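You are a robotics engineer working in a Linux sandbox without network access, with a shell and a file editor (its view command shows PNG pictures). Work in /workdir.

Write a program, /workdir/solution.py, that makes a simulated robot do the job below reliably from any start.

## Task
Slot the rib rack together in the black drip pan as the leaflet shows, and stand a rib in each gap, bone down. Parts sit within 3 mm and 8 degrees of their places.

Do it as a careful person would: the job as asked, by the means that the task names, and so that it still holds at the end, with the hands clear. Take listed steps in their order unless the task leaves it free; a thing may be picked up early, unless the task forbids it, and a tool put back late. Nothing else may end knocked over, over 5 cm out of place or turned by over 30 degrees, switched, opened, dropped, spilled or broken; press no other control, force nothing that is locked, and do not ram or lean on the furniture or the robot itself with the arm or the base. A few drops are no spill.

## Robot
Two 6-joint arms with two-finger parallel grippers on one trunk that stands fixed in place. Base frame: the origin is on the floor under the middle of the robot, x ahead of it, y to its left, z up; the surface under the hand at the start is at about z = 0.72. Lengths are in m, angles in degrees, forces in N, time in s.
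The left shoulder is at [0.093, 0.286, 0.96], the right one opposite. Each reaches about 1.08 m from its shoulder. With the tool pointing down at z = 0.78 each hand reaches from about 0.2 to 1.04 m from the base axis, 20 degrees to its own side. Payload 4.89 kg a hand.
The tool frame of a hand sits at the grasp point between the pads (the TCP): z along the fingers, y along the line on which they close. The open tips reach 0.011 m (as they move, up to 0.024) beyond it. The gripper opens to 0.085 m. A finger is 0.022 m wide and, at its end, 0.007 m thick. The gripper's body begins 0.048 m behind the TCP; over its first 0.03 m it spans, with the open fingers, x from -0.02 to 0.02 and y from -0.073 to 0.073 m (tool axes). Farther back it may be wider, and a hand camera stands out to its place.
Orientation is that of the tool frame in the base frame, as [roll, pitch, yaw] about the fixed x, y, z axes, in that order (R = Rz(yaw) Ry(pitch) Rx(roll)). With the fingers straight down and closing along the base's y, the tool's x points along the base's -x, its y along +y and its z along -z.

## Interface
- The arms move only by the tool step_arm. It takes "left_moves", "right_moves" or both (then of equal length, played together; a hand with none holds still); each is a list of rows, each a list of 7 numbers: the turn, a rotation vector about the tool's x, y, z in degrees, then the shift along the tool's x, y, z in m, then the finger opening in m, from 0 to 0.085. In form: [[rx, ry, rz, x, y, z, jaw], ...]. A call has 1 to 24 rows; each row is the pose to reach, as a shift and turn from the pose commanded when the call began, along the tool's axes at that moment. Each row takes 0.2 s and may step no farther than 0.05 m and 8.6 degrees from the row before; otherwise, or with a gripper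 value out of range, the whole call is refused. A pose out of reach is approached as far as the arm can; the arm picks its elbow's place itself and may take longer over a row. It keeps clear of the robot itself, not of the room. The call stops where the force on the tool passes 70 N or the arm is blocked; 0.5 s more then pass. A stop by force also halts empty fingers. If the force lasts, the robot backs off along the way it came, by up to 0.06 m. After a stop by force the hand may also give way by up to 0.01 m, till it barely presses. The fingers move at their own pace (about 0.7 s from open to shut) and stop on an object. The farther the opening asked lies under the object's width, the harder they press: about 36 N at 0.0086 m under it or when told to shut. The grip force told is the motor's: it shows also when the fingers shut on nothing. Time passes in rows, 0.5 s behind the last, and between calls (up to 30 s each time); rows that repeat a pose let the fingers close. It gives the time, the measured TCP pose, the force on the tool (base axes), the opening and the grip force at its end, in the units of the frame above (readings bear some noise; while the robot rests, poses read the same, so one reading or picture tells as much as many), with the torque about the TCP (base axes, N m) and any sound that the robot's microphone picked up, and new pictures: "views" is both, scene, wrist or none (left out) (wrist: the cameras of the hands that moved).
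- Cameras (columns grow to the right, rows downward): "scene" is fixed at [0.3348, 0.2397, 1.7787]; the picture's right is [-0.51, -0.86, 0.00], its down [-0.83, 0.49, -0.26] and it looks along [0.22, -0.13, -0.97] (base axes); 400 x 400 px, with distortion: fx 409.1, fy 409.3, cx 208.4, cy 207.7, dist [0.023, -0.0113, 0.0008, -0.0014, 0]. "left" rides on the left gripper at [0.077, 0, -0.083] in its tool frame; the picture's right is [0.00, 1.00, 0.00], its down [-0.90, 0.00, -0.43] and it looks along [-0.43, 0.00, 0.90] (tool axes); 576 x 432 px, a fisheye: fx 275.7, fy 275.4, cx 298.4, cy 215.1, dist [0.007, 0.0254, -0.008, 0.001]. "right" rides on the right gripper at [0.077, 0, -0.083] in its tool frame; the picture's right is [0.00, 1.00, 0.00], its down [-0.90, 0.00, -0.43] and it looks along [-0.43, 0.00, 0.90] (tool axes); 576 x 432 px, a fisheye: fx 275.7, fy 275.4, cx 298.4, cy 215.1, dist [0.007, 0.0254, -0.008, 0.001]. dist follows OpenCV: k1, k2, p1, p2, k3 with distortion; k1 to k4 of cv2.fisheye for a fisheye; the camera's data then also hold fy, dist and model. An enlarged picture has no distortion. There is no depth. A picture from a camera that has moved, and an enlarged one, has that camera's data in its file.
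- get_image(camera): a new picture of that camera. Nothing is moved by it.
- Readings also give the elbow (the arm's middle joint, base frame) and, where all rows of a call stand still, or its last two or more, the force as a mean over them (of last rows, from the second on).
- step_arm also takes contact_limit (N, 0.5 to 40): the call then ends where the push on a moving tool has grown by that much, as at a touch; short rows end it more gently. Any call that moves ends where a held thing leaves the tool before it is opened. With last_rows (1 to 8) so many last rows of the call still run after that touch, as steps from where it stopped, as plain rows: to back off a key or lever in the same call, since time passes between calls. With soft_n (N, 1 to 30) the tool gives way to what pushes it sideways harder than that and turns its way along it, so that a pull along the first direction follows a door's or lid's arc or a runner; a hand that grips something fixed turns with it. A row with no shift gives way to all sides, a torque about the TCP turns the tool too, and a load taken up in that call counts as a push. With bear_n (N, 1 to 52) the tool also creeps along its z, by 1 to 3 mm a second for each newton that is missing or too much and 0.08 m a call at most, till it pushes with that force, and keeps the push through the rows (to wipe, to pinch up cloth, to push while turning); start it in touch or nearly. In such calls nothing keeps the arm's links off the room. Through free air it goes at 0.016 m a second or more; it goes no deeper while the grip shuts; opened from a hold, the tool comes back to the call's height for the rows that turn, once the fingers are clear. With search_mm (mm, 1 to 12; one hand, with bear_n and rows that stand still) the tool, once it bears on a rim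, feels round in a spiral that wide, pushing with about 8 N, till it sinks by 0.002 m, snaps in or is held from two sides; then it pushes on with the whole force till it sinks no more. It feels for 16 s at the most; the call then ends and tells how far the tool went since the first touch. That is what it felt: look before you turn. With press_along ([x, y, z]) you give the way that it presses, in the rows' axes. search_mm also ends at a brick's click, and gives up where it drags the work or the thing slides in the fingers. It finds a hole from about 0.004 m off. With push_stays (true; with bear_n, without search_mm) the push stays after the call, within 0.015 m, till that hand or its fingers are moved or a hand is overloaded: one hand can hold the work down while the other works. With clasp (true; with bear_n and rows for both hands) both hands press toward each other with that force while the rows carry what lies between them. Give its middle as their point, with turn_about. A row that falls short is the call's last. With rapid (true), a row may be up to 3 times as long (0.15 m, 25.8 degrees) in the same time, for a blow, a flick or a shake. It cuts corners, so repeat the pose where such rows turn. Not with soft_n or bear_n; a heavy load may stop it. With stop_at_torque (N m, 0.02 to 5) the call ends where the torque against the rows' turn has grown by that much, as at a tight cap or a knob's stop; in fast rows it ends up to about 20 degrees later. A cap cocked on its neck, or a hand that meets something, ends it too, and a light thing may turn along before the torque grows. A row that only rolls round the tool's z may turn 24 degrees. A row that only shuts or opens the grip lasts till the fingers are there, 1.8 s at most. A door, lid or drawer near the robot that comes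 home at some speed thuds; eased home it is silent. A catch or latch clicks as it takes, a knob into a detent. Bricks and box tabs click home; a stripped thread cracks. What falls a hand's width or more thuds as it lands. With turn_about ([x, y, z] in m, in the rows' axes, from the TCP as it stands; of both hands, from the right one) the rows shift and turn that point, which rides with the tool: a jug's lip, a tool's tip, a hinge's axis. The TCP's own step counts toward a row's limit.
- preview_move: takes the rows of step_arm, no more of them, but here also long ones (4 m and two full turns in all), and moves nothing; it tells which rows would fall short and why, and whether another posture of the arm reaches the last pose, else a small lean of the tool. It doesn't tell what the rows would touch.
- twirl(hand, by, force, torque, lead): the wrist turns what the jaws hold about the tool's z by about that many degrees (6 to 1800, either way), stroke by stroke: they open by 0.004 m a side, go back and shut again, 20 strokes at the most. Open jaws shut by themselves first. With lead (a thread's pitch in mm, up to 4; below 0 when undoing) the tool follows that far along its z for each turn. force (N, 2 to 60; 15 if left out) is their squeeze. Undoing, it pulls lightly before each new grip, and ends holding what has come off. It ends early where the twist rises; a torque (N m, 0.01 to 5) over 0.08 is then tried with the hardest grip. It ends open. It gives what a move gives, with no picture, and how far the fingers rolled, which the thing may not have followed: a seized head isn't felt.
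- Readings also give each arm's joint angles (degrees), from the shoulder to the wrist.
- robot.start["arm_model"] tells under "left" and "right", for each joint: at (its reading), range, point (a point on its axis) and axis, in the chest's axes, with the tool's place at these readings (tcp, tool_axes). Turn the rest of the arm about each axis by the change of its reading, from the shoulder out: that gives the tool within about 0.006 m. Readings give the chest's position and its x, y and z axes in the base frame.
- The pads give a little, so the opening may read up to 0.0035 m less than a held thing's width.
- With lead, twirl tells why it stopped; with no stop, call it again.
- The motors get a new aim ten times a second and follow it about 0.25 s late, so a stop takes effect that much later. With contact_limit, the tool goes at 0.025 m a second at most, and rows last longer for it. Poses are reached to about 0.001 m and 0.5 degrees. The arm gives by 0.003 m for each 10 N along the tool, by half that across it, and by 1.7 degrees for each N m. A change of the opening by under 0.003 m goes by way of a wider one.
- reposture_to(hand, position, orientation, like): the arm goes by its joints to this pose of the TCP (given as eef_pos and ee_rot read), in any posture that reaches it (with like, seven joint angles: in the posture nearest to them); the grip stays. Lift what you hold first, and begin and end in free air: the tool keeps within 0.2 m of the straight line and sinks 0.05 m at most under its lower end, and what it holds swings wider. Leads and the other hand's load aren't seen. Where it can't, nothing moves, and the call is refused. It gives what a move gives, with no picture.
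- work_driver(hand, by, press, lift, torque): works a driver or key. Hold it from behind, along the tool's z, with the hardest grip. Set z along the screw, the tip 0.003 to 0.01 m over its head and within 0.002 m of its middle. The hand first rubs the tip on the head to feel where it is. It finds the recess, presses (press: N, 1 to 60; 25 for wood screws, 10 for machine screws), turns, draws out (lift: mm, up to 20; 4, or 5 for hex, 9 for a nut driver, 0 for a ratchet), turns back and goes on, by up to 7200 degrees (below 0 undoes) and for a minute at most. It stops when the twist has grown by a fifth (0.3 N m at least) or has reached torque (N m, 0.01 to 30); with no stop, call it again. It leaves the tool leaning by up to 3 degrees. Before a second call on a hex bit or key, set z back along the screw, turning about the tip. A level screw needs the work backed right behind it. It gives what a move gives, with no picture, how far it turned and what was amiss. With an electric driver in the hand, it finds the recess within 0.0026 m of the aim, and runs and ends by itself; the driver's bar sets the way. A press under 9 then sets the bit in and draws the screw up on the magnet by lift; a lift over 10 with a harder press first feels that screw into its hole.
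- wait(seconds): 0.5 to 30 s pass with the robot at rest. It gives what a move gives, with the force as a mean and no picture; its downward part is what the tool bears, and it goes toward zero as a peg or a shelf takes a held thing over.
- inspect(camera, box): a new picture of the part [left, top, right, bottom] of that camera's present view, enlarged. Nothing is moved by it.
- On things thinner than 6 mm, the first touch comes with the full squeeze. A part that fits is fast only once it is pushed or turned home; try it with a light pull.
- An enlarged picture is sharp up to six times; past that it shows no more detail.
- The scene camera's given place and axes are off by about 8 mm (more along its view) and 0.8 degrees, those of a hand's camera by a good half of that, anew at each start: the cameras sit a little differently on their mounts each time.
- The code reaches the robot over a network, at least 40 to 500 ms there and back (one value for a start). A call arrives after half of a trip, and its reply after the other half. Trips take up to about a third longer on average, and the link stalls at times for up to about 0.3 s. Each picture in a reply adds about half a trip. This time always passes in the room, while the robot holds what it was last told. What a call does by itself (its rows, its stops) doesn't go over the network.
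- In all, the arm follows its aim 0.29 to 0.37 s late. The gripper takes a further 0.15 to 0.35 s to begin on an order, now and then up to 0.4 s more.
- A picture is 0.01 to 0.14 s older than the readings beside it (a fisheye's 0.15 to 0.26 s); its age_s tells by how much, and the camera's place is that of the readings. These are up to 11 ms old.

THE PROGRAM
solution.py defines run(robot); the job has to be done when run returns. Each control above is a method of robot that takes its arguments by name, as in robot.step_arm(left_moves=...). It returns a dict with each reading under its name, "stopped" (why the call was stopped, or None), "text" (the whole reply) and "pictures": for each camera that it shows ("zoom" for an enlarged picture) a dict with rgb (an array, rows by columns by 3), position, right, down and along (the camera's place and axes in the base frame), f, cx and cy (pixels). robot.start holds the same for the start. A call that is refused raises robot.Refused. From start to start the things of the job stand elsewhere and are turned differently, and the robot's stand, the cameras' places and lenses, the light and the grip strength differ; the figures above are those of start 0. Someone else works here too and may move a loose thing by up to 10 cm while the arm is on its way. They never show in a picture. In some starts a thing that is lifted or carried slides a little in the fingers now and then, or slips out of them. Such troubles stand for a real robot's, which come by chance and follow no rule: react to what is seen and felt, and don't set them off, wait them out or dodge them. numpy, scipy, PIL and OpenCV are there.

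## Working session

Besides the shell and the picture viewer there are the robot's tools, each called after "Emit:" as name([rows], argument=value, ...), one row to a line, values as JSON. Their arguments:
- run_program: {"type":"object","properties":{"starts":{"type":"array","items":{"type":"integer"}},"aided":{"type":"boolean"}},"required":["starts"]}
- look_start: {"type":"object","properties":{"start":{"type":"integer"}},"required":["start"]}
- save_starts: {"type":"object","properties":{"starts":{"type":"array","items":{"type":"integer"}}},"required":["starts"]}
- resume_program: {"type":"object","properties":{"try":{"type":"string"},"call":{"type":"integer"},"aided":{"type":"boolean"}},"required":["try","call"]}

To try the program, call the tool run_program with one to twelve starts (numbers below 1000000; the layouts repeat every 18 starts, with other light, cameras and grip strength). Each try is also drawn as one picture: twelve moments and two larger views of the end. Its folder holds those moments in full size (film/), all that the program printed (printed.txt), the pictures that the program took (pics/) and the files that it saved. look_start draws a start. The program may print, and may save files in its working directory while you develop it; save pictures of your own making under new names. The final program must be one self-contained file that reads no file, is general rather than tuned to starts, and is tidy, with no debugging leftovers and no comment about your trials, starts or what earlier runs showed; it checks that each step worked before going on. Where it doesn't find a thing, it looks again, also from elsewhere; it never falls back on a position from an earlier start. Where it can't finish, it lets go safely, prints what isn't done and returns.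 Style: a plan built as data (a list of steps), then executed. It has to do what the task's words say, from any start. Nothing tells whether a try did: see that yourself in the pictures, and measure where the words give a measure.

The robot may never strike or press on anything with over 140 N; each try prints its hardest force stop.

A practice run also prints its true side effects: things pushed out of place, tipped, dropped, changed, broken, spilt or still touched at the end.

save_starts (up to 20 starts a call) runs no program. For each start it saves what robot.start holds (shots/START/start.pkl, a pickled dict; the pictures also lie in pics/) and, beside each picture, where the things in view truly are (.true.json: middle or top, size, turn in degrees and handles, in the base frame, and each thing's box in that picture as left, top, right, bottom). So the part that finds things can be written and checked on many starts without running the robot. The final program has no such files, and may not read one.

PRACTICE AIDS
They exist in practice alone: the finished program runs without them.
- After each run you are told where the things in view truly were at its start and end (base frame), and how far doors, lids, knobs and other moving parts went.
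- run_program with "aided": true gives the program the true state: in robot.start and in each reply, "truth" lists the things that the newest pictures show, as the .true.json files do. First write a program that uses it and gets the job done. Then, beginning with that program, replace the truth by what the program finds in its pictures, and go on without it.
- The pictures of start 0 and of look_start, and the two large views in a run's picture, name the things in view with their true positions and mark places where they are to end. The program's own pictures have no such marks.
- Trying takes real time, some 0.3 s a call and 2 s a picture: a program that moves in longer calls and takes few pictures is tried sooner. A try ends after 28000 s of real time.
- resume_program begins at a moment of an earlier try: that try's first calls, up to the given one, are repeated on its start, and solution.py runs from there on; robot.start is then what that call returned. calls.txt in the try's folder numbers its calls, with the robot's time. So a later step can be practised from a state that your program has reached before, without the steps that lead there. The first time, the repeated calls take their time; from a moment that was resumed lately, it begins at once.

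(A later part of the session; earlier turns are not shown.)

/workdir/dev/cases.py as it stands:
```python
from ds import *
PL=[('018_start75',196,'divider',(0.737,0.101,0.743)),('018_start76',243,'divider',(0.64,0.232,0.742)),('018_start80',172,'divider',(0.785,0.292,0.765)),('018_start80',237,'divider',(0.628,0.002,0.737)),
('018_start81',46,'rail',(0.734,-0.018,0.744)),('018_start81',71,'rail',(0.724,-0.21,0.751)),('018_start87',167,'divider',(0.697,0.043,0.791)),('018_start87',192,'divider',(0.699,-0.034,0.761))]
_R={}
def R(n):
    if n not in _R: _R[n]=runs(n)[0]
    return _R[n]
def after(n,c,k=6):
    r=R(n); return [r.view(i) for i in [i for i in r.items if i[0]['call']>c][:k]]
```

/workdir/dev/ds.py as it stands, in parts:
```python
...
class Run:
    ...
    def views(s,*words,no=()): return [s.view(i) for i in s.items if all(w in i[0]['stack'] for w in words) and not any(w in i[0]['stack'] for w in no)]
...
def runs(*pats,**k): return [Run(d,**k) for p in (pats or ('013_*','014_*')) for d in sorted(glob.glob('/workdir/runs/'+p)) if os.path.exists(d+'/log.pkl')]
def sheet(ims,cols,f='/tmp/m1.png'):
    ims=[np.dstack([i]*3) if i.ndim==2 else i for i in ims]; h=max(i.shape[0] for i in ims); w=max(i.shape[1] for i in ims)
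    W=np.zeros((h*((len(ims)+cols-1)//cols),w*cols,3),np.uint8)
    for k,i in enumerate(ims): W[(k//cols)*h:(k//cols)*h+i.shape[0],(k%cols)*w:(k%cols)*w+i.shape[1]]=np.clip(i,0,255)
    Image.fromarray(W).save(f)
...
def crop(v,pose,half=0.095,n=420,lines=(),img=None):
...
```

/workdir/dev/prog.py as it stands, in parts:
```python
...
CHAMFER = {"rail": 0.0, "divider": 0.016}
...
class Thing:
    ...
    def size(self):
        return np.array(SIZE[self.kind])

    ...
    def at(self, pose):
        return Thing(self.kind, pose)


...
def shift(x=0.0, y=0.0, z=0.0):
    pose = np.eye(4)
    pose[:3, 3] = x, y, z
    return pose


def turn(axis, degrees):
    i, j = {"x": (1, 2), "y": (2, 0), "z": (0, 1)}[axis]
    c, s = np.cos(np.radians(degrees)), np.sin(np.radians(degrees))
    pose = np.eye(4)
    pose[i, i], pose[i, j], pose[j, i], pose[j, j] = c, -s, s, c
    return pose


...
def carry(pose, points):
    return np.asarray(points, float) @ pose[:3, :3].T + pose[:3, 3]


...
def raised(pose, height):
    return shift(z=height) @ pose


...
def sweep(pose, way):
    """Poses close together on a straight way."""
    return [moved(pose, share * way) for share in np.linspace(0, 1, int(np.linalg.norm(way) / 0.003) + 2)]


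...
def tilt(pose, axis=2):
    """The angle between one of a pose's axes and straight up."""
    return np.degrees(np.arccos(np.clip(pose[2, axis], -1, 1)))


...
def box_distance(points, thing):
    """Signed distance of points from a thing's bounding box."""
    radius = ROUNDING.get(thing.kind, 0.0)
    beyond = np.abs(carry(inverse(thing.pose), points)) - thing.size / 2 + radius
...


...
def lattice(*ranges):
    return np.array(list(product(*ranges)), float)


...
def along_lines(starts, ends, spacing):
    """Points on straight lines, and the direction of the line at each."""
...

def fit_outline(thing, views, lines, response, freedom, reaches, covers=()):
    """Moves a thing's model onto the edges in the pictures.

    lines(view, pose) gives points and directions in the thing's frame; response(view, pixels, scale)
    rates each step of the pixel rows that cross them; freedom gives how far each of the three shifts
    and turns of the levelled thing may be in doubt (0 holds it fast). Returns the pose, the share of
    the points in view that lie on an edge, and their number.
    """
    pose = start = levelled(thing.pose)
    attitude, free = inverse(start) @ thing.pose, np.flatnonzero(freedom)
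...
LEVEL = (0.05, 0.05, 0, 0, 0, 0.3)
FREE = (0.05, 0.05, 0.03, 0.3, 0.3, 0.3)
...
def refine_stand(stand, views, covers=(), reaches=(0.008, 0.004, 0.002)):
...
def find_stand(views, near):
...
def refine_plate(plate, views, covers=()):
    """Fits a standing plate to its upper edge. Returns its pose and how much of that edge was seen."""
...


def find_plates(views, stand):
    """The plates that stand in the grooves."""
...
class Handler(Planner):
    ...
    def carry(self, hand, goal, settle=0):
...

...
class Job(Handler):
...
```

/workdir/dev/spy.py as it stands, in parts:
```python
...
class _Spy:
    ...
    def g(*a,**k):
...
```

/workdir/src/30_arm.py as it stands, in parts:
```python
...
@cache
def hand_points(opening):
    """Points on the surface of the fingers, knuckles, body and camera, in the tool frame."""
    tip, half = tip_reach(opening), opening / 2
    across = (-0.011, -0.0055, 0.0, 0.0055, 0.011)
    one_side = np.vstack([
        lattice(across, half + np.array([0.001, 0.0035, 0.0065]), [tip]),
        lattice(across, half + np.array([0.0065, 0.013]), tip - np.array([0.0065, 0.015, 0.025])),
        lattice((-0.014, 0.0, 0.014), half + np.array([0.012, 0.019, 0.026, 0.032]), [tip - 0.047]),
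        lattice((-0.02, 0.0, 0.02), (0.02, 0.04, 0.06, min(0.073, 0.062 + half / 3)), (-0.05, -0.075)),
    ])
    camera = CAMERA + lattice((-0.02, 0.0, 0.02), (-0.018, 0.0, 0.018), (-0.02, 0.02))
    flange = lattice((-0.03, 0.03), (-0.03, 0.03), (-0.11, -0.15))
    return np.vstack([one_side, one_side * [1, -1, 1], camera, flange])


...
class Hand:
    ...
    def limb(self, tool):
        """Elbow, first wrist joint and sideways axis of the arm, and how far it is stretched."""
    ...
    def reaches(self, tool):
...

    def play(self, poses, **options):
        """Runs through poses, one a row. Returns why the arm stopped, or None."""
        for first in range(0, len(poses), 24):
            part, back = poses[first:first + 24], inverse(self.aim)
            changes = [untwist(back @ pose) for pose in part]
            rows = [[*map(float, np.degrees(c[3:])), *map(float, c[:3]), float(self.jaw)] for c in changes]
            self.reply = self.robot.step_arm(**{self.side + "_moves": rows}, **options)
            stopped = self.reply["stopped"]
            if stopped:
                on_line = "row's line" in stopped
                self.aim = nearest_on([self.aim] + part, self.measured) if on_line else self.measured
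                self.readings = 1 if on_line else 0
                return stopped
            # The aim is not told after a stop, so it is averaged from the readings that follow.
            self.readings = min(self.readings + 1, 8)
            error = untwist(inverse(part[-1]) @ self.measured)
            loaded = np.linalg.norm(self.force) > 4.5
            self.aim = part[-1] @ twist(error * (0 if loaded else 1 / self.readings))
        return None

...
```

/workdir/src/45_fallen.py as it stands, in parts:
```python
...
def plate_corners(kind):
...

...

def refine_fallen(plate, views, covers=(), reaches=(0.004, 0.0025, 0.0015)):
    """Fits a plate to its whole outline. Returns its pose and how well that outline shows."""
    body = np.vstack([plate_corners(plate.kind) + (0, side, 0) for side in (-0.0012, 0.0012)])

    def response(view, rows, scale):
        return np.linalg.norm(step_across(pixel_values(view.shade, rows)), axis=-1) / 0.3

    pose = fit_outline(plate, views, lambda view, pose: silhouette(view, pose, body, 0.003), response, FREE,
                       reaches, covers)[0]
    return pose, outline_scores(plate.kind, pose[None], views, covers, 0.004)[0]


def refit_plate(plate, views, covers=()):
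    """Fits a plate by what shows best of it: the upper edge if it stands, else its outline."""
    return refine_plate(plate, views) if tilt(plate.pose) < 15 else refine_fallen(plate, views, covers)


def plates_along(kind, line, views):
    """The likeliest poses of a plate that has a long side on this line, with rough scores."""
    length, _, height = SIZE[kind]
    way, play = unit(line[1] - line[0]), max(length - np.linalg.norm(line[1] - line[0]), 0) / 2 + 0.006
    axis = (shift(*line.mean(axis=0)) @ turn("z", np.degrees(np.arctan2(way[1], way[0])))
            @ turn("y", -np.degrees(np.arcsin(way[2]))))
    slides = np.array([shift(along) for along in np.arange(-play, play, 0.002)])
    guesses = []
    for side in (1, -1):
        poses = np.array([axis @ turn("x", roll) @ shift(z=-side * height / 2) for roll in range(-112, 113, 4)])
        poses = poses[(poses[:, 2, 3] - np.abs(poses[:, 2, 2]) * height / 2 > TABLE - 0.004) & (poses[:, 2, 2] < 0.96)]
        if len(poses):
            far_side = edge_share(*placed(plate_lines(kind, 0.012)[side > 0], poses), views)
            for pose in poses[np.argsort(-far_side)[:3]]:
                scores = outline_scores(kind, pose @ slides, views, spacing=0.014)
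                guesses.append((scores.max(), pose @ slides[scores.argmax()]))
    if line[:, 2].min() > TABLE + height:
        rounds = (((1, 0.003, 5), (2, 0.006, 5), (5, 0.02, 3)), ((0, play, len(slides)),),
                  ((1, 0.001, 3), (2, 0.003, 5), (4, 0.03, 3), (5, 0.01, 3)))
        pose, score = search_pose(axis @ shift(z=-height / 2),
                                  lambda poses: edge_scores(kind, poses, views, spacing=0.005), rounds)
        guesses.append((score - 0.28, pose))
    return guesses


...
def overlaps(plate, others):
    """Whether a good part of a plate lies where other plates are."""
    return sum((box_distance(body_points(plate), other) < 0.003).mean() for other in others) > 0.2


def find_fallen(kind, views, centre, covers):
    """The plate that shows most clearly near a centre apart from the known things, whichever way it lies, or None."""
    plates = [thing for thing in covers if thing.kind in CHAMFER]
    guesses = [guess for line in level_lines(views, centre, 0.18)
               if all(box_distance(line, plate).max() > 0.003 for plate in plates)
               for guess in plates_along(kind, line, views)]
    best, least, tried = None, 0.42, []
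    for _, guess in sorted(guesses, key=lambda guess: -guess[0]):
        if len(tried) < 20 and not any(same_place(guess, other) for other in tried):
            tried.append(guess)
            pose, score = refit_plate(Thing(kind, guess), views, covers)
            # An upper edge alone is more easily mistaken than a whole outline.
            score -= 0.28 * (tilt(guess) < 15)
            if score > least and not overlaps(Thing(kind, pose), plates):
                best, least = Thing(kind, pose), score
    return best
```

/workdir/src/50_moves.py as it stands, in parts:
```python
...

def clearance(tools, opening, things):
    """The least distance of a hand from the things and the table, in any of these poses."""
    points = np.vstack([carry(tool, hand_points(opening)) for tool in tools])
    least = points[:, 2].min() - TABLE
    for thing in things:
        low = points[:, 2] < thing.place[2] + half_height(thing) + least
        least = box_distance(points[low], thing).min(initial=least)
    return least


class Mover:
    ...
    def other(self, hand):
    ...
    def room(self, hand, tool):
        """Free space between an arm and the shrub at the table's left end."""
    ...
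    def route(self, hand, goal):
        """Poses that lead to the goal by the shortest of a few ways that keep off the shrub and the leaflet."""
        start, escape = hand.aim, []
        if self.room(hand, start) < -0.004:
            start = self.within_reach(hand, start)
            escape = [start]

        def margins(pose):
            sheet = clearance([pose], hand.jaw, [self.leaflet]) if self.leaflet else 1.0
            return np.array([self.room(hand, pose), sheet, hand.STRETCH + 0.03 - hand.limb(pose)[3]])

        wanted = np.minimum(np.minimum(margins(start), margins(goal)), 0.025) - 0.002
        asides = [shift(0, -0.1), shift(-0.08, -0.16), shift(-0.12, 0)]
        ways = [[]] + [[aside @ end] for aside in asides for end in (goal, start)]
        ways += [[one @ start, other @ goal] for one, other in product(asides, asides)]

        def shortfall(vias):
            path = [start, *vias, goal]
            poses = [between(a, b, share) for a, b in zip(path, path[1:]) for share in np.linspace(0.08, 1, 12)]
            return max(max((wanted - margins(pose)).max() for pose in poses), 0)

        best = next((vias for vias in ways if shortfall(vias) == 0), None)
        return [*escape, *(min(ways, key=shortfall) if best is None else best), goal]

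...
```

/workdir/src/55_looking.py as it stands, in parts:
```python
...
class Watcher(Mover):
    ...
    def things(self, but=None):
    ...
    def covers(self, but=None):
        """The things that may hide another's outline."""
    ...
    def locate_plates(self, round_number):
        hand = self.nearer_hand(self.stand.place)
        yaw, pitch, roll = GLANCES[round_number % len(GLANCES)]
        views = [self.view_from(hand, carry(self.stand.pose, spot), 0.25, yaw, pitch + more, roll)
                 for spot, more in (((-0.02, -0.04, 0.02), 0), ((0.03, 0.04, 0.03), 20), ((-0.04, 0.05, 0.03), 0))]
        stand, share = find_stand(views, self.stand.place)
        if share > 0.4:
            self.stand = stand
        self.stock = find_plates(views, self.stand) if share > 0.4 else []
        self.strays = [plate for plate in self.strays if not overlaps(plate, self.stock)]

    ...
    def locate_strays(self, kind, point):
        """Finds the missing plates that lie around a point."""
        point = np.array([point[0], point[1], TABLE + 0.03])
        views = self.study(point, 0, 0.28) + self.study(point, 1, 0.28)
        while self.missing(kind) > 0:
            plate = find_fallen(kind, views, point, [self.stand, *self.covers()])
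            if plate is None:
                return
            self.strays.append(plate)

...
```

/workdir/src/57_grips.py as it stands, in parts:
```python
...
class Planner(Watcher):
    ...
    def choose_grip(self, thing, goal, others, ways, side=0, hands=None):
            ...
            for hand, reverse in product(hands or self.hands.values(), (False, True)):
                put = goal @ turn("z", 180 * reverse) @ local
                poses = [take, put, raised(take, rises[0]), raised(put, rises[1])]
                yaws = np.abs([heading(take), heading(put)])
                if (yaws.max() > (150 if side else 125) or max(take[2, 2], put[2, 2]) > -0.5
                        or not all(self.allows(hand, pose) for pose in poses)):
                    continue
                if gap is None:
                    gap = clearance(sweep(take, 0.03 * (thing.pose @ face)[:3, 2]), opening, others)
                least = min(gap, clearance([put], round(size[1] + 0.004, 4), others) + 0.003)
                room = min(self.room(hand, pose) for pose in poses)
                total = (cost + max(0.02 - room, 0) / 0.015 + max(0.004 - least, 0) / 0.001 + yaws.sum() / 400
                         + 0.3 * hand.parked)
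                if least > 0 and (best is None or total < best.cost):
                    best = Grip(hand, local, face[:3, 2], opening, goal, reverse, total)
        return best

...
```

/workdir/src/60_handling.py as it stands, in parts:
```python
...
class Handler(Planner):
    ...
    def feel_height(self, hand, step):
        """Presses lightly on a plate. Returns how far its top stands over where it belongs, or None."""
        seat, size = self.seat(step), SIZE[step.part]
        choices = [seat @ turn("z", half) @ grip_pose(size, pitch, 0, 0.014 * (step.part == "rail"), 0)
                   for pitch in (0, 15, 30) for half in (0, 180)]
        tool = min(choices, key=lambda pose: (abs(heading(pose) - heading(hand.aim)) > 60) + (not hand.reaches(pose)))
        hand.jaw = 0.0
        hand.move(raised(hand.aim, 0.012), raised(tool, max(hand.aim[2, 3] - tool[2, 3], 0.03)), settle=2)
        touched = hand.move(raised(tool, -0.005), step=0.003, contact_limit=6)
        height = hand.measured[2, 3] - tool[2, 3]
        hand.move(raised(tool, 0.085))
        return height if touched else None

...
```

View /workdir/runs/019_start99/film.png

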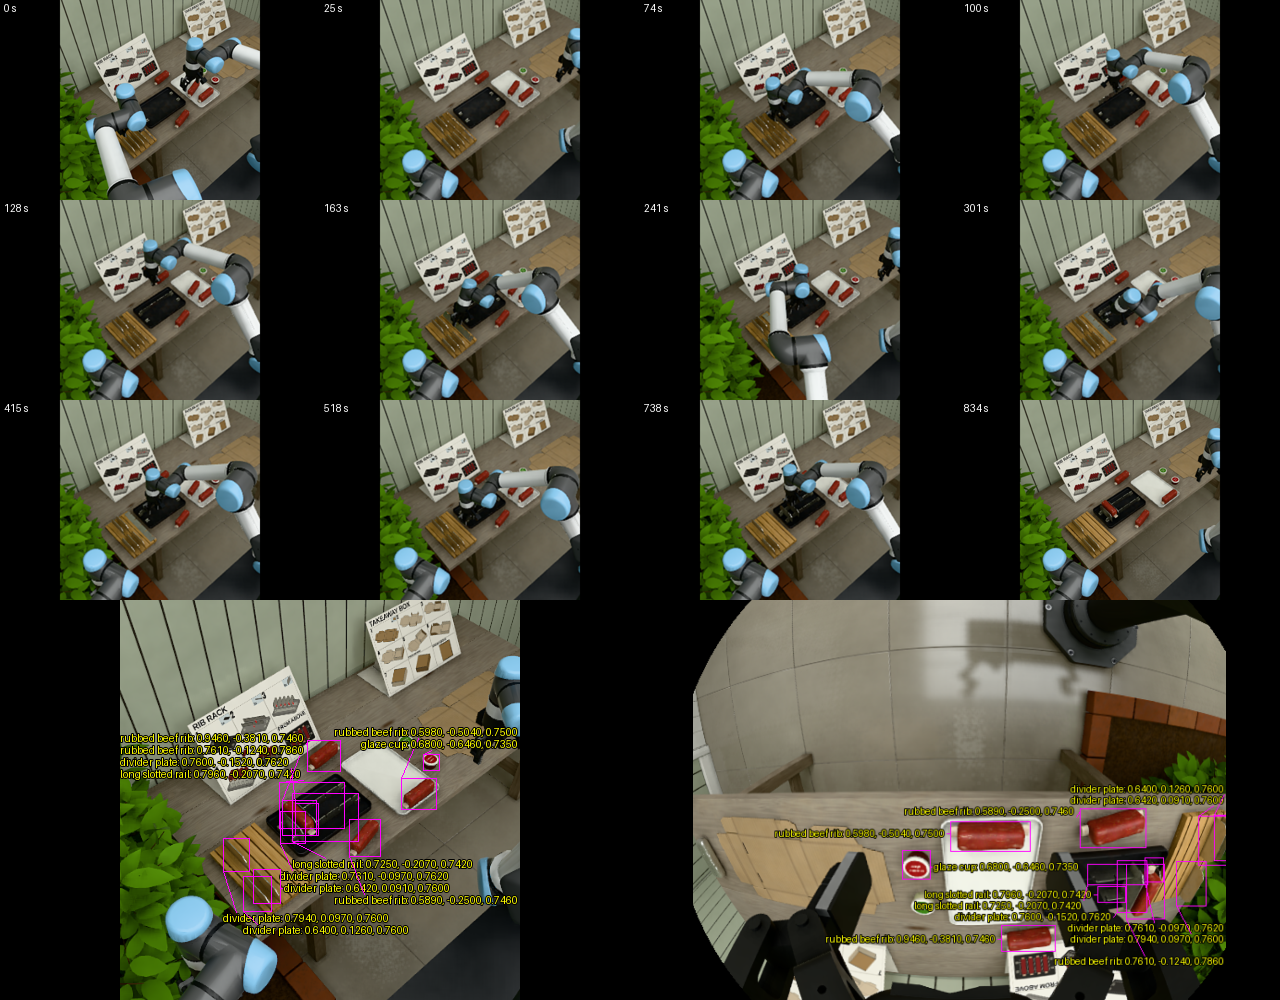

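```bash
cd /workdir/dev; python3 lg.py 019_start103 137 142 rail | cut -c1-200 | head; python3 lg.py 019_start99 121 127 rail | grep -v '!!' | cut -c1-200;  python3 lg.py 019_start99 146 153 rail | grep -v '!!' | cut -c1-200; python3 lg.py 019_start99 230 248 rail | grep -v '!!' | cut -c1-200; python3 lg.py 019_start99 344 364 div | cut -c1-330
```

```text
137 284.6 r take fetch_plate [0.7339, 0.1196, 0.809] [-176.1, -0.2, -171.6] w 0.048 F [0.3, 0.0, -0.3]  (0.766, 0.118, 0.742, 8.0, 90) (0.745, -0.107, 0.742, -90.0, 0)
138 pic r look take 
138 285 confirm rail 0.0002 [0.7659 0.1186 0.7434]
139 286.0 r close_on take [0.7338, 0.1196, 0.8021] [-176.0, -0.2, -171.6] w 0.048 F [-0.2, -0.5, -0.5]  
140 288.3 r close_on take [0.7389, 0.1172, 0.7719] [-176.2, -0.2, -171.6] w 0.048 F [0.1, 0.6, -0.6] STOP 
140 288 close_on rail right False 0.048 [ 0.1  0.6 -0.6]
141 289.8 r take fetch_plate [0.7388, 0.1186, 0.8087] [-176.1, -0.2, -171.6] w 0.048 F [-0.9, 0.2, 0.6]  
142 291.0 r take fetch_plate [0.7376, 0.119, 0.857] [-176.1, -0.2, -171.6] w 0.048 F [0.1, 0.5, 0.1]  
142 291 take rail right None [0.7659 0.1186 0.7434] 3.3623
121 222.7 r close_on take [0.6954, -0.0094, 0.7686] [164.5, -0.5, -177.3] w 0.0478 F [0.1, 0.3, 0.7]  (0.722, -0.002, 0.742, 3.0, 90) (0.795, -0.207, 0.742, -90.0, 0)
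122 223.8 r close_on take [0.6955, -0.0094, 0.7686] [164.5, -0.5, -177.3] w 0.0478 F [0.3, 0.1, 0.0] STOP 
123 224.6 r close_on take [0.6955, -0.0111, 0.7696] [164.4, -0.5, -177.3] w 0.0478 F [-0.4, 0.8, 0.6]  
124 225.9 r set_jaw close_on [0.6956, -0.011, 0.7686] [164.5, -0.5, -177.3] w 0.0239 F [-0.8, -1.5, 3.2]  (0.722, 0.002, 0.742, 2.0, 90)
125 227.2 r set_jaw close_on [0.6957, -0.0109, 0.7696] [164.5, -0.5, -177.3] w 0.0475 F [0.4, 0.5, 0.0]  
125 227 close_on rail right False 0.0475 [0.4 0.5 0. ]
126 228.6 r take fetch_plate [0.6972, -0.0208, 0.8085] [164.1, -0.8, -177.3] w 0.0475 F [0.3, 0.2, -0.3]  
127 229.7 r take fetch_plate [0.696, -0.0219, 0.8584] [164.1, -0.8, -177.3] w 0.0475 F [0.6, 0.9, 0.0]  
127 230 take rail right None [ 0.7233 -0.0029  0.7462] 4.2813
146 pic r look take (0.722, 0.002, 0.742, 2.0, 90) (0.795, -0.207, 0.742, -90.0, 0)
146 268 confirm rail 0.0 [0.7214 0.0025 0.7436]
147 268.5 r close_on take [0.7501, 0.004, 0.8022] [-176.8, 0.3, -178.7] w 0.0427 F [0.2, -0.1, 0.8]  
148 270.6 r close_on take [0.7501, 0.0022, 0.7675] [-176.8, 0.3, -178.7] w 0.0427 F [-0.5, -0.8, -0.3]  
149 272.0 r close_on take [0.7502, 0.0019, 0.7643] [-176.9, 0.3, -178.7] w 0.0432 F [-0.1, -0.2, 0.1] STOP 
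150 273.0 r close_on take [0.7502, 0.0019, 0.7643] [-176.8, 0.3, -178.7] w 0.0432 F [-0.4, -0.1, 0.6]  
151 274.3 r set_jaw close_on [0.7506, 0.0025, 0.7669] [-176.9, 0.3, -178.7] w 0.0246 F [-0.6, 1.0, 2.2]  (0.722, -0.005, 0.742, 0.0, 90)
152 275.6 r set_jaw close_on [0.7507, 0.0022, 0.7648] [-176.8, 0.3, -178.7] w 0.043 F [0.7, -0.2, 0.7]  
152 276 close_on rail right False 0.043 [ 0.7 -0.2  0.7]
153 277.0 r take fetch_plate [0.7502, 0.0053, 0.8084] [-176.9, 0.3, -178.7] w 0.043 F [0.1, -0.2, 0.4]  
230 pic r look take (0.722, -0.012, 0.742, 0.0, 90) (0.795, -0.207, 0.742, -90.0, 0)
230 419 confirm rail 0.0005 [ 0.7227 -0.0116  0.7431]
231 420.0 r close_on take [0.6951, -0.0095, 0.8003] [-177.4, -0.2, -179.4] w 0.0483 F [-0.2, 1.5, -0.3]  
232 422.0 r close_on take [0.6945, -0.0101, 0.767] [-177.4, -0.3, -179.4] w 0.0483 F [1.2, 0.4, -0.1]  
233 423.5 r close_on take [0.6939, -0.011, 0.7635] [-177.5, -0.2, -179.4] w 0.0483 F [1.0, -0.7, 0.4] STOP 
234 424.4 r close_on take [0.6931, -0.0115, 0.7643] [-177.4, -0.2, -179.4] w 0.0483 F [-0.3, 0.6, 0.7]  
235 425.8 r set_jaw close_on [0.6934, -0.0109, 0.765] [-177.5, -0.2, -179.4] w 0.0352 F [1.8, 0.8, 1.3]  (0.721, -0.012, 0.742, 0.0, 90)
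235 426 close_on rail right True 0.0352 [1.8 0.8 1.3]
236 426.9 r lift take [0.6942, -0.0101, 0.7829] [-177.4, -0.4, -179.4] w 0.0352 F [0.2, -0.3, -2.5]  (0.722, -0.011, 0.76, 0.0, 90)
237 428.0 r go travel [0.6938, -0.009, 0.8562] [-177.4, -0.4, -179.4] w 0.0352 F [1.0, -0.3, -2.3]  (0.722, -0.01, 0.833, 0.0, 90)
238 433.5 r go travel [0.7934, -0.2024, 0.8921] [-135.3, -0.3, 35.0] w 0.0354 F [-0.1, 0.2, -1.9]  (0.761, -0.205, 0.876, -145.0, 48)
239 434.3 r go travel [0.7927, -0.2029, 0.8913] [-135.3, -0.3, 35.1] w 0.0354 F [-0.1, 0.3, -1.4]  (0.761, -0.206, 0.875, -145.0, 48)
240 440.0 l go hand_over [0.6818, -0.1613, 0.9536] [-134.7, 0.4, -144.9] w 0.0185 F [0.7, 0.2, 0.0]  
241 441.9 l close_on hand_over [0.7042, -0.1927, 0.9144] [-134.8, 0.4, -144.9] w 0.0185 F [0.3, -0.7, 0.3]  (0.761, -0.206, 0.876, -145.0, 48)
242 444.0 l close_on hand_over [0.72, -0.2138, 0.8907] [-134.8, 0.4, -144.9] w 0.0185 F [0.5, -0.8, -0.6]  
243 445.2 l set_jaw close_on [0.7199, -0.2137, 0.8917] [-134.3, 0.2, -145.1] w 0.0033 F [-1.8, 0.5, 0.0]  (0.761, -0.206, 0.875, -145.0, 47)
243 445 close_on rail left True 0.0033 [-1.8  0.5  0. ]
244 446.5 r set_jaw hand_over [0.7932, -0.203, 0.8913] [-135.0, -0.2, 34.8] w 0.0481 F [-0.2, 0.2, 0.8]  (0.761, -0.206, 0.875, -145.0, 46)
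245 448.0 r hand_over take [0.8054, -0.22, 0.9111] [-135.1, -0.2, 34.8] w 0.0481 F [0.3, -0.3, -0.2]  
246 449.3 r hand_over take [0.8391, -0.2664, 0.969] [-135.4, -0.3, 34.7] w 0.0481 F [0.2, 0.8, 0.4]  
246 449 hand_over right [ 0.7603 -0.2074  0.875 ]
246 449 take rail right left [ 0.7227 -0.0116  0.7431] 4.2761
247 454.5 r go park [0.418, -0.5478, 1.0537] [179.9, 0.2, -180.0] w 0.0481 F [-0.1, 0.9, 0.0]  
248 460.1 l go travel [0.6457, -0.1707, 0.8774] [-179.9, -0.3, 89.9] w 0.0027 F [-0.1, -0.5, -0.3]  (0.646, -0.209, 0.854, 90.0, 1)
  !! 58 110.5 ['bear_down', 'work_in', 'insert'] [] stopped in row 2 (right hand): it sank and bears again, or is held from two sides; the com
  !! 256 476.7 ['bear_down', 'work_in', 'insert'] [] stopped in row 2 (left hand): it sank and bears again, or is held from two sides; the comm
  !! 266 493.7 ['feel_height', 'insert', 'fit_plate'] ['left hand out of reach, approached as far as the arm can: row 14 (row 14: joint 3 at its end (1 is at the shoulder); short by 0.002 m and 3.0 degrees)'] 
344 650.1 r go travel [0.7915, -0.2001, 0.8864] [-135.2, -0.2, 35.1] w 0.0641 F [-0.2, -0.2, -2.0]  (0.642, 0.091, 0.76, 2.0, 0) (0.64, 0.126, 0.76, 2.0, 0) (0.795, 0.062, 0.76, 2.0, 0) (0.762, -0.206, 0.874, -145.0, 46) (0.794, 0.097, 0.76, 2.0, 0)
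345 651.1 r go travel [0.7915, -0.1999, 0.8863] [-135.2, -0.2, 35.2] w 0.0641 F [0.2, -0.1, -1.8]  
  !! 346 655.8 ['go', 'hand_over', 'take'] ['left hand out of reach, approached as far as the arm can: row 19 (row 19: the arm would meet the other arm; short by 0.025 m and 2.0 degrees)'] 
346 655.8 l go hand_over [0.6002, -0.2863, 0.9544] [-135.2, 11.0, -137.9] w 0.0202 F [0.0, 0.2, 0.2]  
347 656.9 l close_on hand_over [0.647, -0.2831, 0.9159] [-134.8, 11.0, -136.8] w 0.0202 F [-0.4, 0.1, -0.1]  
348 659.1 l close_on hand_over [0.6724, -0.2842, 0.8952] [-134.8, 11.1, -136.3] w 0.0202 F [0.2, -0.5, 0.1]  
349 660.6 l set_jaw close_on [0.6725, -0.2842, 0.8949] [-134.8, 11.1, -136.3] w 0.0 F [-0.5, -0.8, 0.2]  
350 662.1 l set_jaw close_on [0.6725, -0.2842, 0.8948] [-134.8, 11.1, -136.3] w 0.0201 F [0.5, -0.3, 0.1]  
350 662 close_on divider left False 0.0201 [ 0.5 -0.3  0.1]
351 664.4 l hand_over take [0.6585, -0.2032, 0.9587] [-134.2, 10.6, -135.2] w 0.0201 F [0.5, 0.0, -0.3]  
352 665.2 r hand_over take [0.7915, -0.2, 0.8863] [-135.2, -0.2, 35.2] w 0.0641 F [0.5, -0.5, -1.1]  
353 666.1 l go hand_over [0.664, -0.1968, 0.9585] [-134.2, 10.6, -135.2] w 0.0201 F [0.8, -0.2, -0.6]  
354 667.2 l close_on hand_over [0.6919, -0.2218, 0.9198] [-134.3, 10.7, -135.2] w 0.0201 F [-0.5, -0.4, 0.5]  
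355 668.5 l close_on hand_over [0.6945, -0.2261, 0.913] [-134.3, 10.7, -135.2] w 0.0201 F [-0.7, 0.0, 0.1] STOP (0.764, -0.207, 0.873, -144.0, 46)
355 668 close_on divider left False 0.0201 [-0.7  0.   0.1]
356 670.2 l hand_over take [0.6673, -0.1835, 0.9626] [-134.0, 10.7, -134.8] w 0.0201 F [-0.2, 0.0, -0.4]  
357 671.1 r hand_over take [0.7926, -0.2007, 0.8857] [-135.5, -0.8, 35.7] w 0.0641 F [0.6, 0.2, -0.9]  
358 672.0 l go hand_over [0.6782, -0.1686, 0.9589] [-133.5, 11.2, -133.7] w 0.0201 F [-0.3, 0.3, -0.3]  
359 673.0 l close_on hand_over [0.7075, -0.1964, 0.9196] [-133.7, 11.2, -133.7] w 0.0201 F [-0.4, 0.0, 0.2]  
360 675.1 l close_on hand_over [0.7239, -0.214, 0.896] [-133.6, 11.2, -133.7] w 0.0201 F [-0.6, 0.5, 0.5]  
361 676.6 l set_jaw close_on [0.7235, -0.2136, 0.8942] [-133.6, 10.8, -133.4] w 0.0032 F [-3.0, 2.4, -0.6]  (0.765, -0.208, 0.875, -144.0, 46)
361 677 close_on divider left True 0.0032 [-3.   2.4 -0.6]
362 677.9 r set_jaw hand_over [0.792, -0.2006, 0.8863] [-135.3, -0.3, 35.7] w 0.0753 F [0.3, 0.1, 0.0]  (0.765, -0.209, 0.876, -144.0, 45)
363 679.3 r hand_over take [0.8045, -0.2179, 0.9068] [-135.3, -0.3, 35.7] w 0.0753 F [0.0, -0.3, 0.0]  
364 680.7 r hand_over take [0.8393, -0.2638, 0.9637] [-135.6, -0.5, 35.5] w 0.0753 F [0.3, -0.8, -0.3]  
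364 681 hand_over right [ 0.7605 -0.2075  0.875 ]
364 681 take divider right left [0.6717 0.0035 0.7429] 3.4818
```

```bash
cd /workdir; python3 - <<'E'
def sub(f,a,b,n=1):
    s=open(f).read(); assert s.count(a)>=1,(f,a); open(f,'w').write(s.replace(a,b) if n==0 else s.replace(a,b,n))
sub('src/45_fallen.py','''def refine_fallen(plate, views, covers=(), reaches=(0.004, 0.0025, 0.0015)):''','''def refine_fallen(plate, views, covers, freedom):''')
sub('src/45_fallen.py','''response, FREE,
                       reaches, covers)[0]''','''response, freedom,
                       (0.004, 0.0025, 0.0015), covers)[0]''')
sub('src/45_fallen.py','''def refit_plate(plate, views, covers=()):
    """Fits a plate by what shows best of it: the upper edge if it stands, else its outline."""
    return refine_plate(plate, views) if tilt(plate.pose) < 15 else refine_fallen(plate, views, covers)
''','''def refit_plate(plate, views, covers, freedom=LEVEL):
    """Fits a plate by what shows best of it: the upper edge if it stands, else its outline."""
    return refine_plate(plate, views) if tilt(plate.pose) < 15 else refine_fallen(plate, views, covers, freedom)


def lay_flat(plate, score, views, covers):
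    """A plate's pose, made flat across if the pictures allow that: they tell little of so narrow a thing's lean."""
    if tilt(plate.pose) < 70:
        return plate.pose
    flat = plate.pose @ turn("x", np.degrees(np.arctan(plate.pose[2, 2] / plate.pose[2, 1])))
    pose, flat_score = refine_fallen(plate.at(flat), views, covers, np.multiply(FREE, (1, 1, 1, 0, 1, 1)))
    return pose if flat_score > score - 0.04 else plate.pose
''')
sub('src/45_fallen.py','refit_plate(Thing(kind, guess), views, covers)','refit_plate(Thing(kind, guess), views, covers, FREE)')
sub('src/45_fallen.py','''                best, least = Thing(kind, pose), score
    return best
''','''                best, least = Thing(kind, pose), score
    return best and best.at(lay_flat(best, least, views, covers))
''')
sub('src/55_looking.py','find_fallen(kind, views, point, [self.stand, *self.covers()])','find_fallen(kind, views, point, self.covers())')
E
cd dev; cat >> cases.py <<'E'
def searches(*pats):
    """(run, first call, kind, truth thing) for each logged find_fallen"""
    out=[]
    for r in runs(*pats):
        _R[r.name]=r; seen=set()
        for e in r.log:
            if 'note' in e and e['note'][0]=='find_fallen' and e['call'] not in seen:
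                seen.add(e['call']); its=[i for i in r.items if i[0]['call']<=e['call']][-6:]; T=things(its[-1][0]['truth'])+things(its[0][0]['truth'])
                F=[t for t in T if t.kind in CHAMFER and t.tilt>8]
                if F: out.append((r.name,its[0][0]['call']-1,F[0].kind,tuple(F[0].place)))
    return out
E
cat > t.py <<'E'
from cases import *
from multiprocessing import Pool
def one(case):
    n,c,k,p=case
    V=after(n,c); p=np.array(p); T=[t for v in V for t in v.truth]; known=[]; me=min(T,key=lambda t:np.linalg.norm(t.place-p))
    for t in T:
        if t.kind in('rail','divider') and t.tilt<8 and np.linalg.norm(t.place-p)>0.012 and not any(np.linalg.norm(t.place-o.place)<0.01 for o in known): known.append(t)
    S=[]; f=prog.refit_plate; g=prog.lay_flat; info=[]
    def spy(*a): r=f(*a); S.append((r[1]-0.28*(tilt(a[0].pose)<15),r[0])); return r
    def spy2(pl,sc,*a):
        flat=pl.pose@turn("x",np.degrees(np.arctan(pl.pose[2,2]/pl.pose[2,1]))); info.append(f'free t{tilt(pl.pose):.1f} {sc:.2f} flat {refine_fallen(pl.at(flat),*a,np.multiply(FREE,(1,1,1,0,1,1)))[1]:.2f}'); return g(pl,sc,*a)
    prog.refit_plate=spy; prog.lay_flat=spy2
    t0=time.time(); F=find_fallen(k,V,p+(0.02,-0.03,0),known); prog.refit_plate=f; prog.lay_flat=g
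    false=max([s for s,q in S if np.linalg.norm(q[:3,3]-p)>0.03 and not overlaps(Thing(k,q),known)],default=0)
    ring=plate_corners(k); P=along_lines(ring,np.roll(ring,-1,0),0.004)[0]
    return f"{n} {c} {k} true t{me.tilt} {time.time()-t0:.0f}s "+(f"{np.round(1000*(F.place-p)).astype(int)} t{tilt(F.pose):.1f} {info[0]}" if F else 'NONE')+f' false {false:.2f}',[crop(v,shift(*p),0.15 if k=='rail' else 0.1,260,[(carry(F.pose,P),(255,0,0))] if F else []) for v in V[:3]]
cv2.setNumThreads(1)
C=(PL if 'old' in sys.argv else [])+searches(*[a for a in sys.argv[1:] if a!='old'])
with Pool(2) as pool: out=pool.map(one,C,1)
for l,_ in out: print(l)
sheet([i for _,ims in out[-8:] for i in ims],6)
E
time OMP_NUM_THREADS=1 OPENBLAS_NUM_THREADS=1 python3 t.py old '019_*'
```

```text
018_start75 196 divider true t51 12s [ 0 -1  0] t50.9 free t50.9 0.58 flat 0.13 false 0.32
018_start76 243 divider true t90 17s [ 1 -1  1] t90.0 free t88.3 0.78 flat 0.79 false 0.34
018_start80 172 divider true t38 18s [ 1 -1 -1] t39.2 free t39.2 0.56 flat 0.22 false 0.36
018_start80 237 divider true t84 11s [ 1 -1  2] t90.0 free t84.5 0.84 flat 0.83 false 0.34
018_start81 46 rail true t92 18s [-1 -1  1] t90.0 free t94.3 0.71 flat 0.71 false 0.38
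018_start81 71 rail true t4 22s [ 0  0 -1] t3.9 free t3.9 0.71 flat 0.09 false 0.34
018_start87 167 divider true t4 15s NONE false 0.38
018_start87 192 divider true t90 12s [0 0 2] t90.0 free t89.6 0.79 flat 0.80 false 0.35
019_start103 85 rail true t90 20s [0 1 1] t90.0 free t89.9 0.72 flat 0.72 false 0.36
019_start103 103 rail true t90 29s [0 1 1] t90.0 free t91.5 0.70 flat 0.70 false 0.34
019_start103 121 rail true t90 18s [ 0  2 -1] t90.0 free t89.6 0.55 flat 0.55 false 0.43
019_start94 96 rail true t90 29s [1 0 3] t90.0 free t95.6 0.65 flat 0.64 false 0.38
019_start99 102 rail true t90 25s [ 1 -1  2] t90.0 free t94.6 0.70 flat 0.70 false 0.38
019_start99 171 rail true t90 31s [1 0 1] t90.0 free t93.5 0.71 flat 0.72 false 0.33
019_start99 213 rail true t90 22s [1 0 1] t90.0 free t93.4 0.70 flat 0.70 false 0.37
019_start99 301 divider true t90 15s [0 0 1] t90.0 free t91.3 0.72 flat 0.73 false 0.36
019_start99 319 divider true t90 16s [0 0 1] t90.0 free t91.8 0.75 flat 0.75 false 0.36
real	2m55.632s
user	4m44.126s
sys	0m1.836s
```

```bash
cd /workdir; python3 - <<'E'
def sub(f,a,b,n=1):
    s=open(f).read(); assert s.count(a)>=1,(f,a); open(f,'w').write(s.replace(a,b) if n==0 else s.replace(a,b,n))
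s=open('src/45_fallen.py').read(); i=s.index('def lay_flat'); j=s.index('def plates_along')
s=s[:i]+'''def lay_flat(plate, views, covers):
    """The plate, made flat across if it is nearly so: pictures tell little of so narrow a thing's lean."""
    if abs(tilt(plate.pose) - 90) > 8:
        return plate
    flat = plate.at(plate.pose @ turn("x", np.degrees(np.arctan(plate.pose[2, 2] / plate.pose[2, 1]))))
    return plate.at(refine_fallen(flat, views, covers, np.multiply(FREE, (1, 1, 1, 0, 1, 1)))[0])


'''+s[j:]
s=s.replace('best.at(lay_flat(best, least, views, covers))','lay_flat(best, views, covers)').replace('None, 0.42, []','None, 0.45, []').replace('for other in others) > 0.2','for other in others) > 0.6')
open('src/45_fallen.py','w').write(s)
sub('src/30_arm.py','''        lattice((-0.014, 0.0, 0.014), half + np.array([0.012, 0.019, 0.026, 0.032]), [tip - 0.047]),''','''        lattice(np.linspace(-0.019, 0.019, 5), half + np.array([0.012, 0.019, 0.026, 0.032]), [tip - 0.046]),''')
sub('src/30_arm.py','''def hand_points(opening):
    """Points on the surface of the fingers, knuckles, body and camera, in the tool frame."""''','''def hand_points(opening, sink=0.0):
    """Points on the fingers, knuckles, body and camera, in the tool frame; all but the tips lower by `sink`."""''')
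sub('src/30_arm.py','''    return np.vstack([one_side, one_side * [1, -1, 1], camera, flange])''','''    return np.minimum(np.vstack([one_side, one_side * [1, -1, 1], camera, flange]) + (0, 0, sink), (1, 1, tip))''')
sub('src/50_moves.py','def clearance(tools, opening, things):','def clearance(tools, opening, things, sink=0.0):')
sub('src/50_moves.py','hand_points(opening))','hand_points(opening, sink))')
sub('src/57_grips.py','''                    gap = clearance(sweep(take, 0.03 * (thing.pose @ face)[:3, 2]), opening, others)
''','''                    way_in = sweep(take, 0.03 * (thing.pose @ face)[:3, 2])
                    gap = clearance(way_in, opening, others, 0.007 * (size[2] < 0.01))
''')
sub('src/30_arm.py','''            stopped = self.reply["stopped"]
''','''            stopped = self.reply["stopped"] or ("out of reach" if "out of reach" in self.reply["text"] else None)
''')
sub('src/50_moves.py','''            return np.array([self.room(hand, pose), sheet, hand.STRETCH + 0.03 - hand.limb(pose)[3]])
''','''            own_side = hand.outward * (pose[1, 3] - self.other(hand).aim[1, 3])
            return np.array([self.room(hand, pose), sheet, hand.STRETCH + 0.03 - hand.limb(pose)[3], own_side])
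''')
sub('src/50_moves.py','that keep off the shrub and the leaflet."""','that keep off the shrub, leaflet and other hand."""')
sub('src/60_handling.py','(not hand.reaches(pose)))','(not hand.reaches(raised(pose, 0.085))))')
sub('src/55_looking.py','''        stand, share = find_stand(views, self.stand.place)
        if share > 0.4:
            self.stand = stand
        self.stock = find_plates(views, self.stand) if share > 0.4 else []
''','''        # A plate that lies on the stand hides its edge, so its last known place counts for something.
        pose, share, _ = refine_stand(self.stand, views, self.strays)
        fits = [(Thing("stand", pose), share + 0.1), find_stand(views, self.stand.place)]
        finds = [(find_plates(views, stand), stand, share) for stand, share in fits if share > 0.3]
        self.stock, self.stand, _ = max(finds, key=lambda find: 0.15 * len(find[0]) + find[2],
                                        default=([], self.stand, 0))
''')
E
cd dev; cat > t2.py <<'E'
from ds import *
from multiprocessing import Pool
def one(name):
    r=runs(name)[0]; V=r.views('locate_plates'); out=[]; prev=None
    for k in range(0,len(V)-2,3):
        vs=V[k:k+3]; T=[t for v in vs for t in v.truth]; S=[t for t in T if t.kind=='stand']
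        if not S: continue
        S=S[0]; j=Job.__new__(Job); j.stand=Thing('stand',(prev or S).pose@shift(0.002,0.002)); j.strays=[]; it=iter(vs)
        j.nearer_hand=lambda p:None; j.view_from=lambda *a:next(it); j.locate_plates(0); prev=S
        n=len({tuple(np.round(t.place,2)) for t in vs[0].truth+vs[1].truth if t.kind in CHAMFER and t.tilt<8 and box_distance(t.place,S)<0.03})
        out.append(f"{np.round(1000*(j.stand.place-S.place)[:2]).astype(int)}{len(j.stock)}/{n}")
    return name+' '+' '.join(out)
with Pool(2) as p:
    for l in p.imap(one,[os.path.basename(d) for d in sorted(glob.glob('/workdir/runs/01[6-9]*'))]): print(l)
E
time OMP_NUM_THREADS=1 OPENBLAS_NUM_THREADS=1 python3 t2.py
```

```text
016_start54 [0 2]7/7 [0 1]2/2
017_start59 [-1  0]7/7
017_start66 [ 0 -2]7/7
017_start71 [ 0 -1]7/7 [ 0 -2]2/2
018_start73 [ 1 -2]7/7 [ 1 -3]2/2
018_start74 [ 0 -1]7/7 [-1 -1]4/4 [ 0 -2]2/2 [-1 -1]2/2
018_start75 [ 0 -2]7/7 [ 0 -2]1/2 [ 0 -3]1/1 [ 0 -1]1/1
018_start76 [ 0 -3]7/7 [ 0 -2]2/2 [ 0 -2]0/0 [ 0 -1]0/0 [ 0 -2]0/0 [ 0 -1]0/0 [ 0 -2]0/0 [1 1]0/0 [ 1 -2]0/0 [0 0]0/0 [ 0 -2]0/0 [ 0 -2]0/0
018_start78 [1 1]7/7
018_start79 [1 0]7/7
018_start80 [ 1 -2]7/7 [ 1 -2]6/6 [ 1 -2]1/2
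018_start81 [0 0]7/7
018_start82 [ 0 -2]7/7 [ 0 -3]4/4 [ 0 -3]2/2
018_start83 [-1 -2]7/7
018_start85 [0 1]7/7
018_start87 [1 2]7/7 [1 0]2/2
019_start103 [-1  3]7/7 [-1 -1]5/5 [ 0 -1]5/5 [ 0 -1]5/5
019_start94 [ 0 -1]7/7 [ 0 -2]5/5
019_start99 [1 0]7/7 [1 0]5/5 [1 0]5/5 [1 2]5/5 [1 1]4/4 [ 1 -1]4/4
real	0m30.305s
user	0m38.070s
sys	0m1.021s
```

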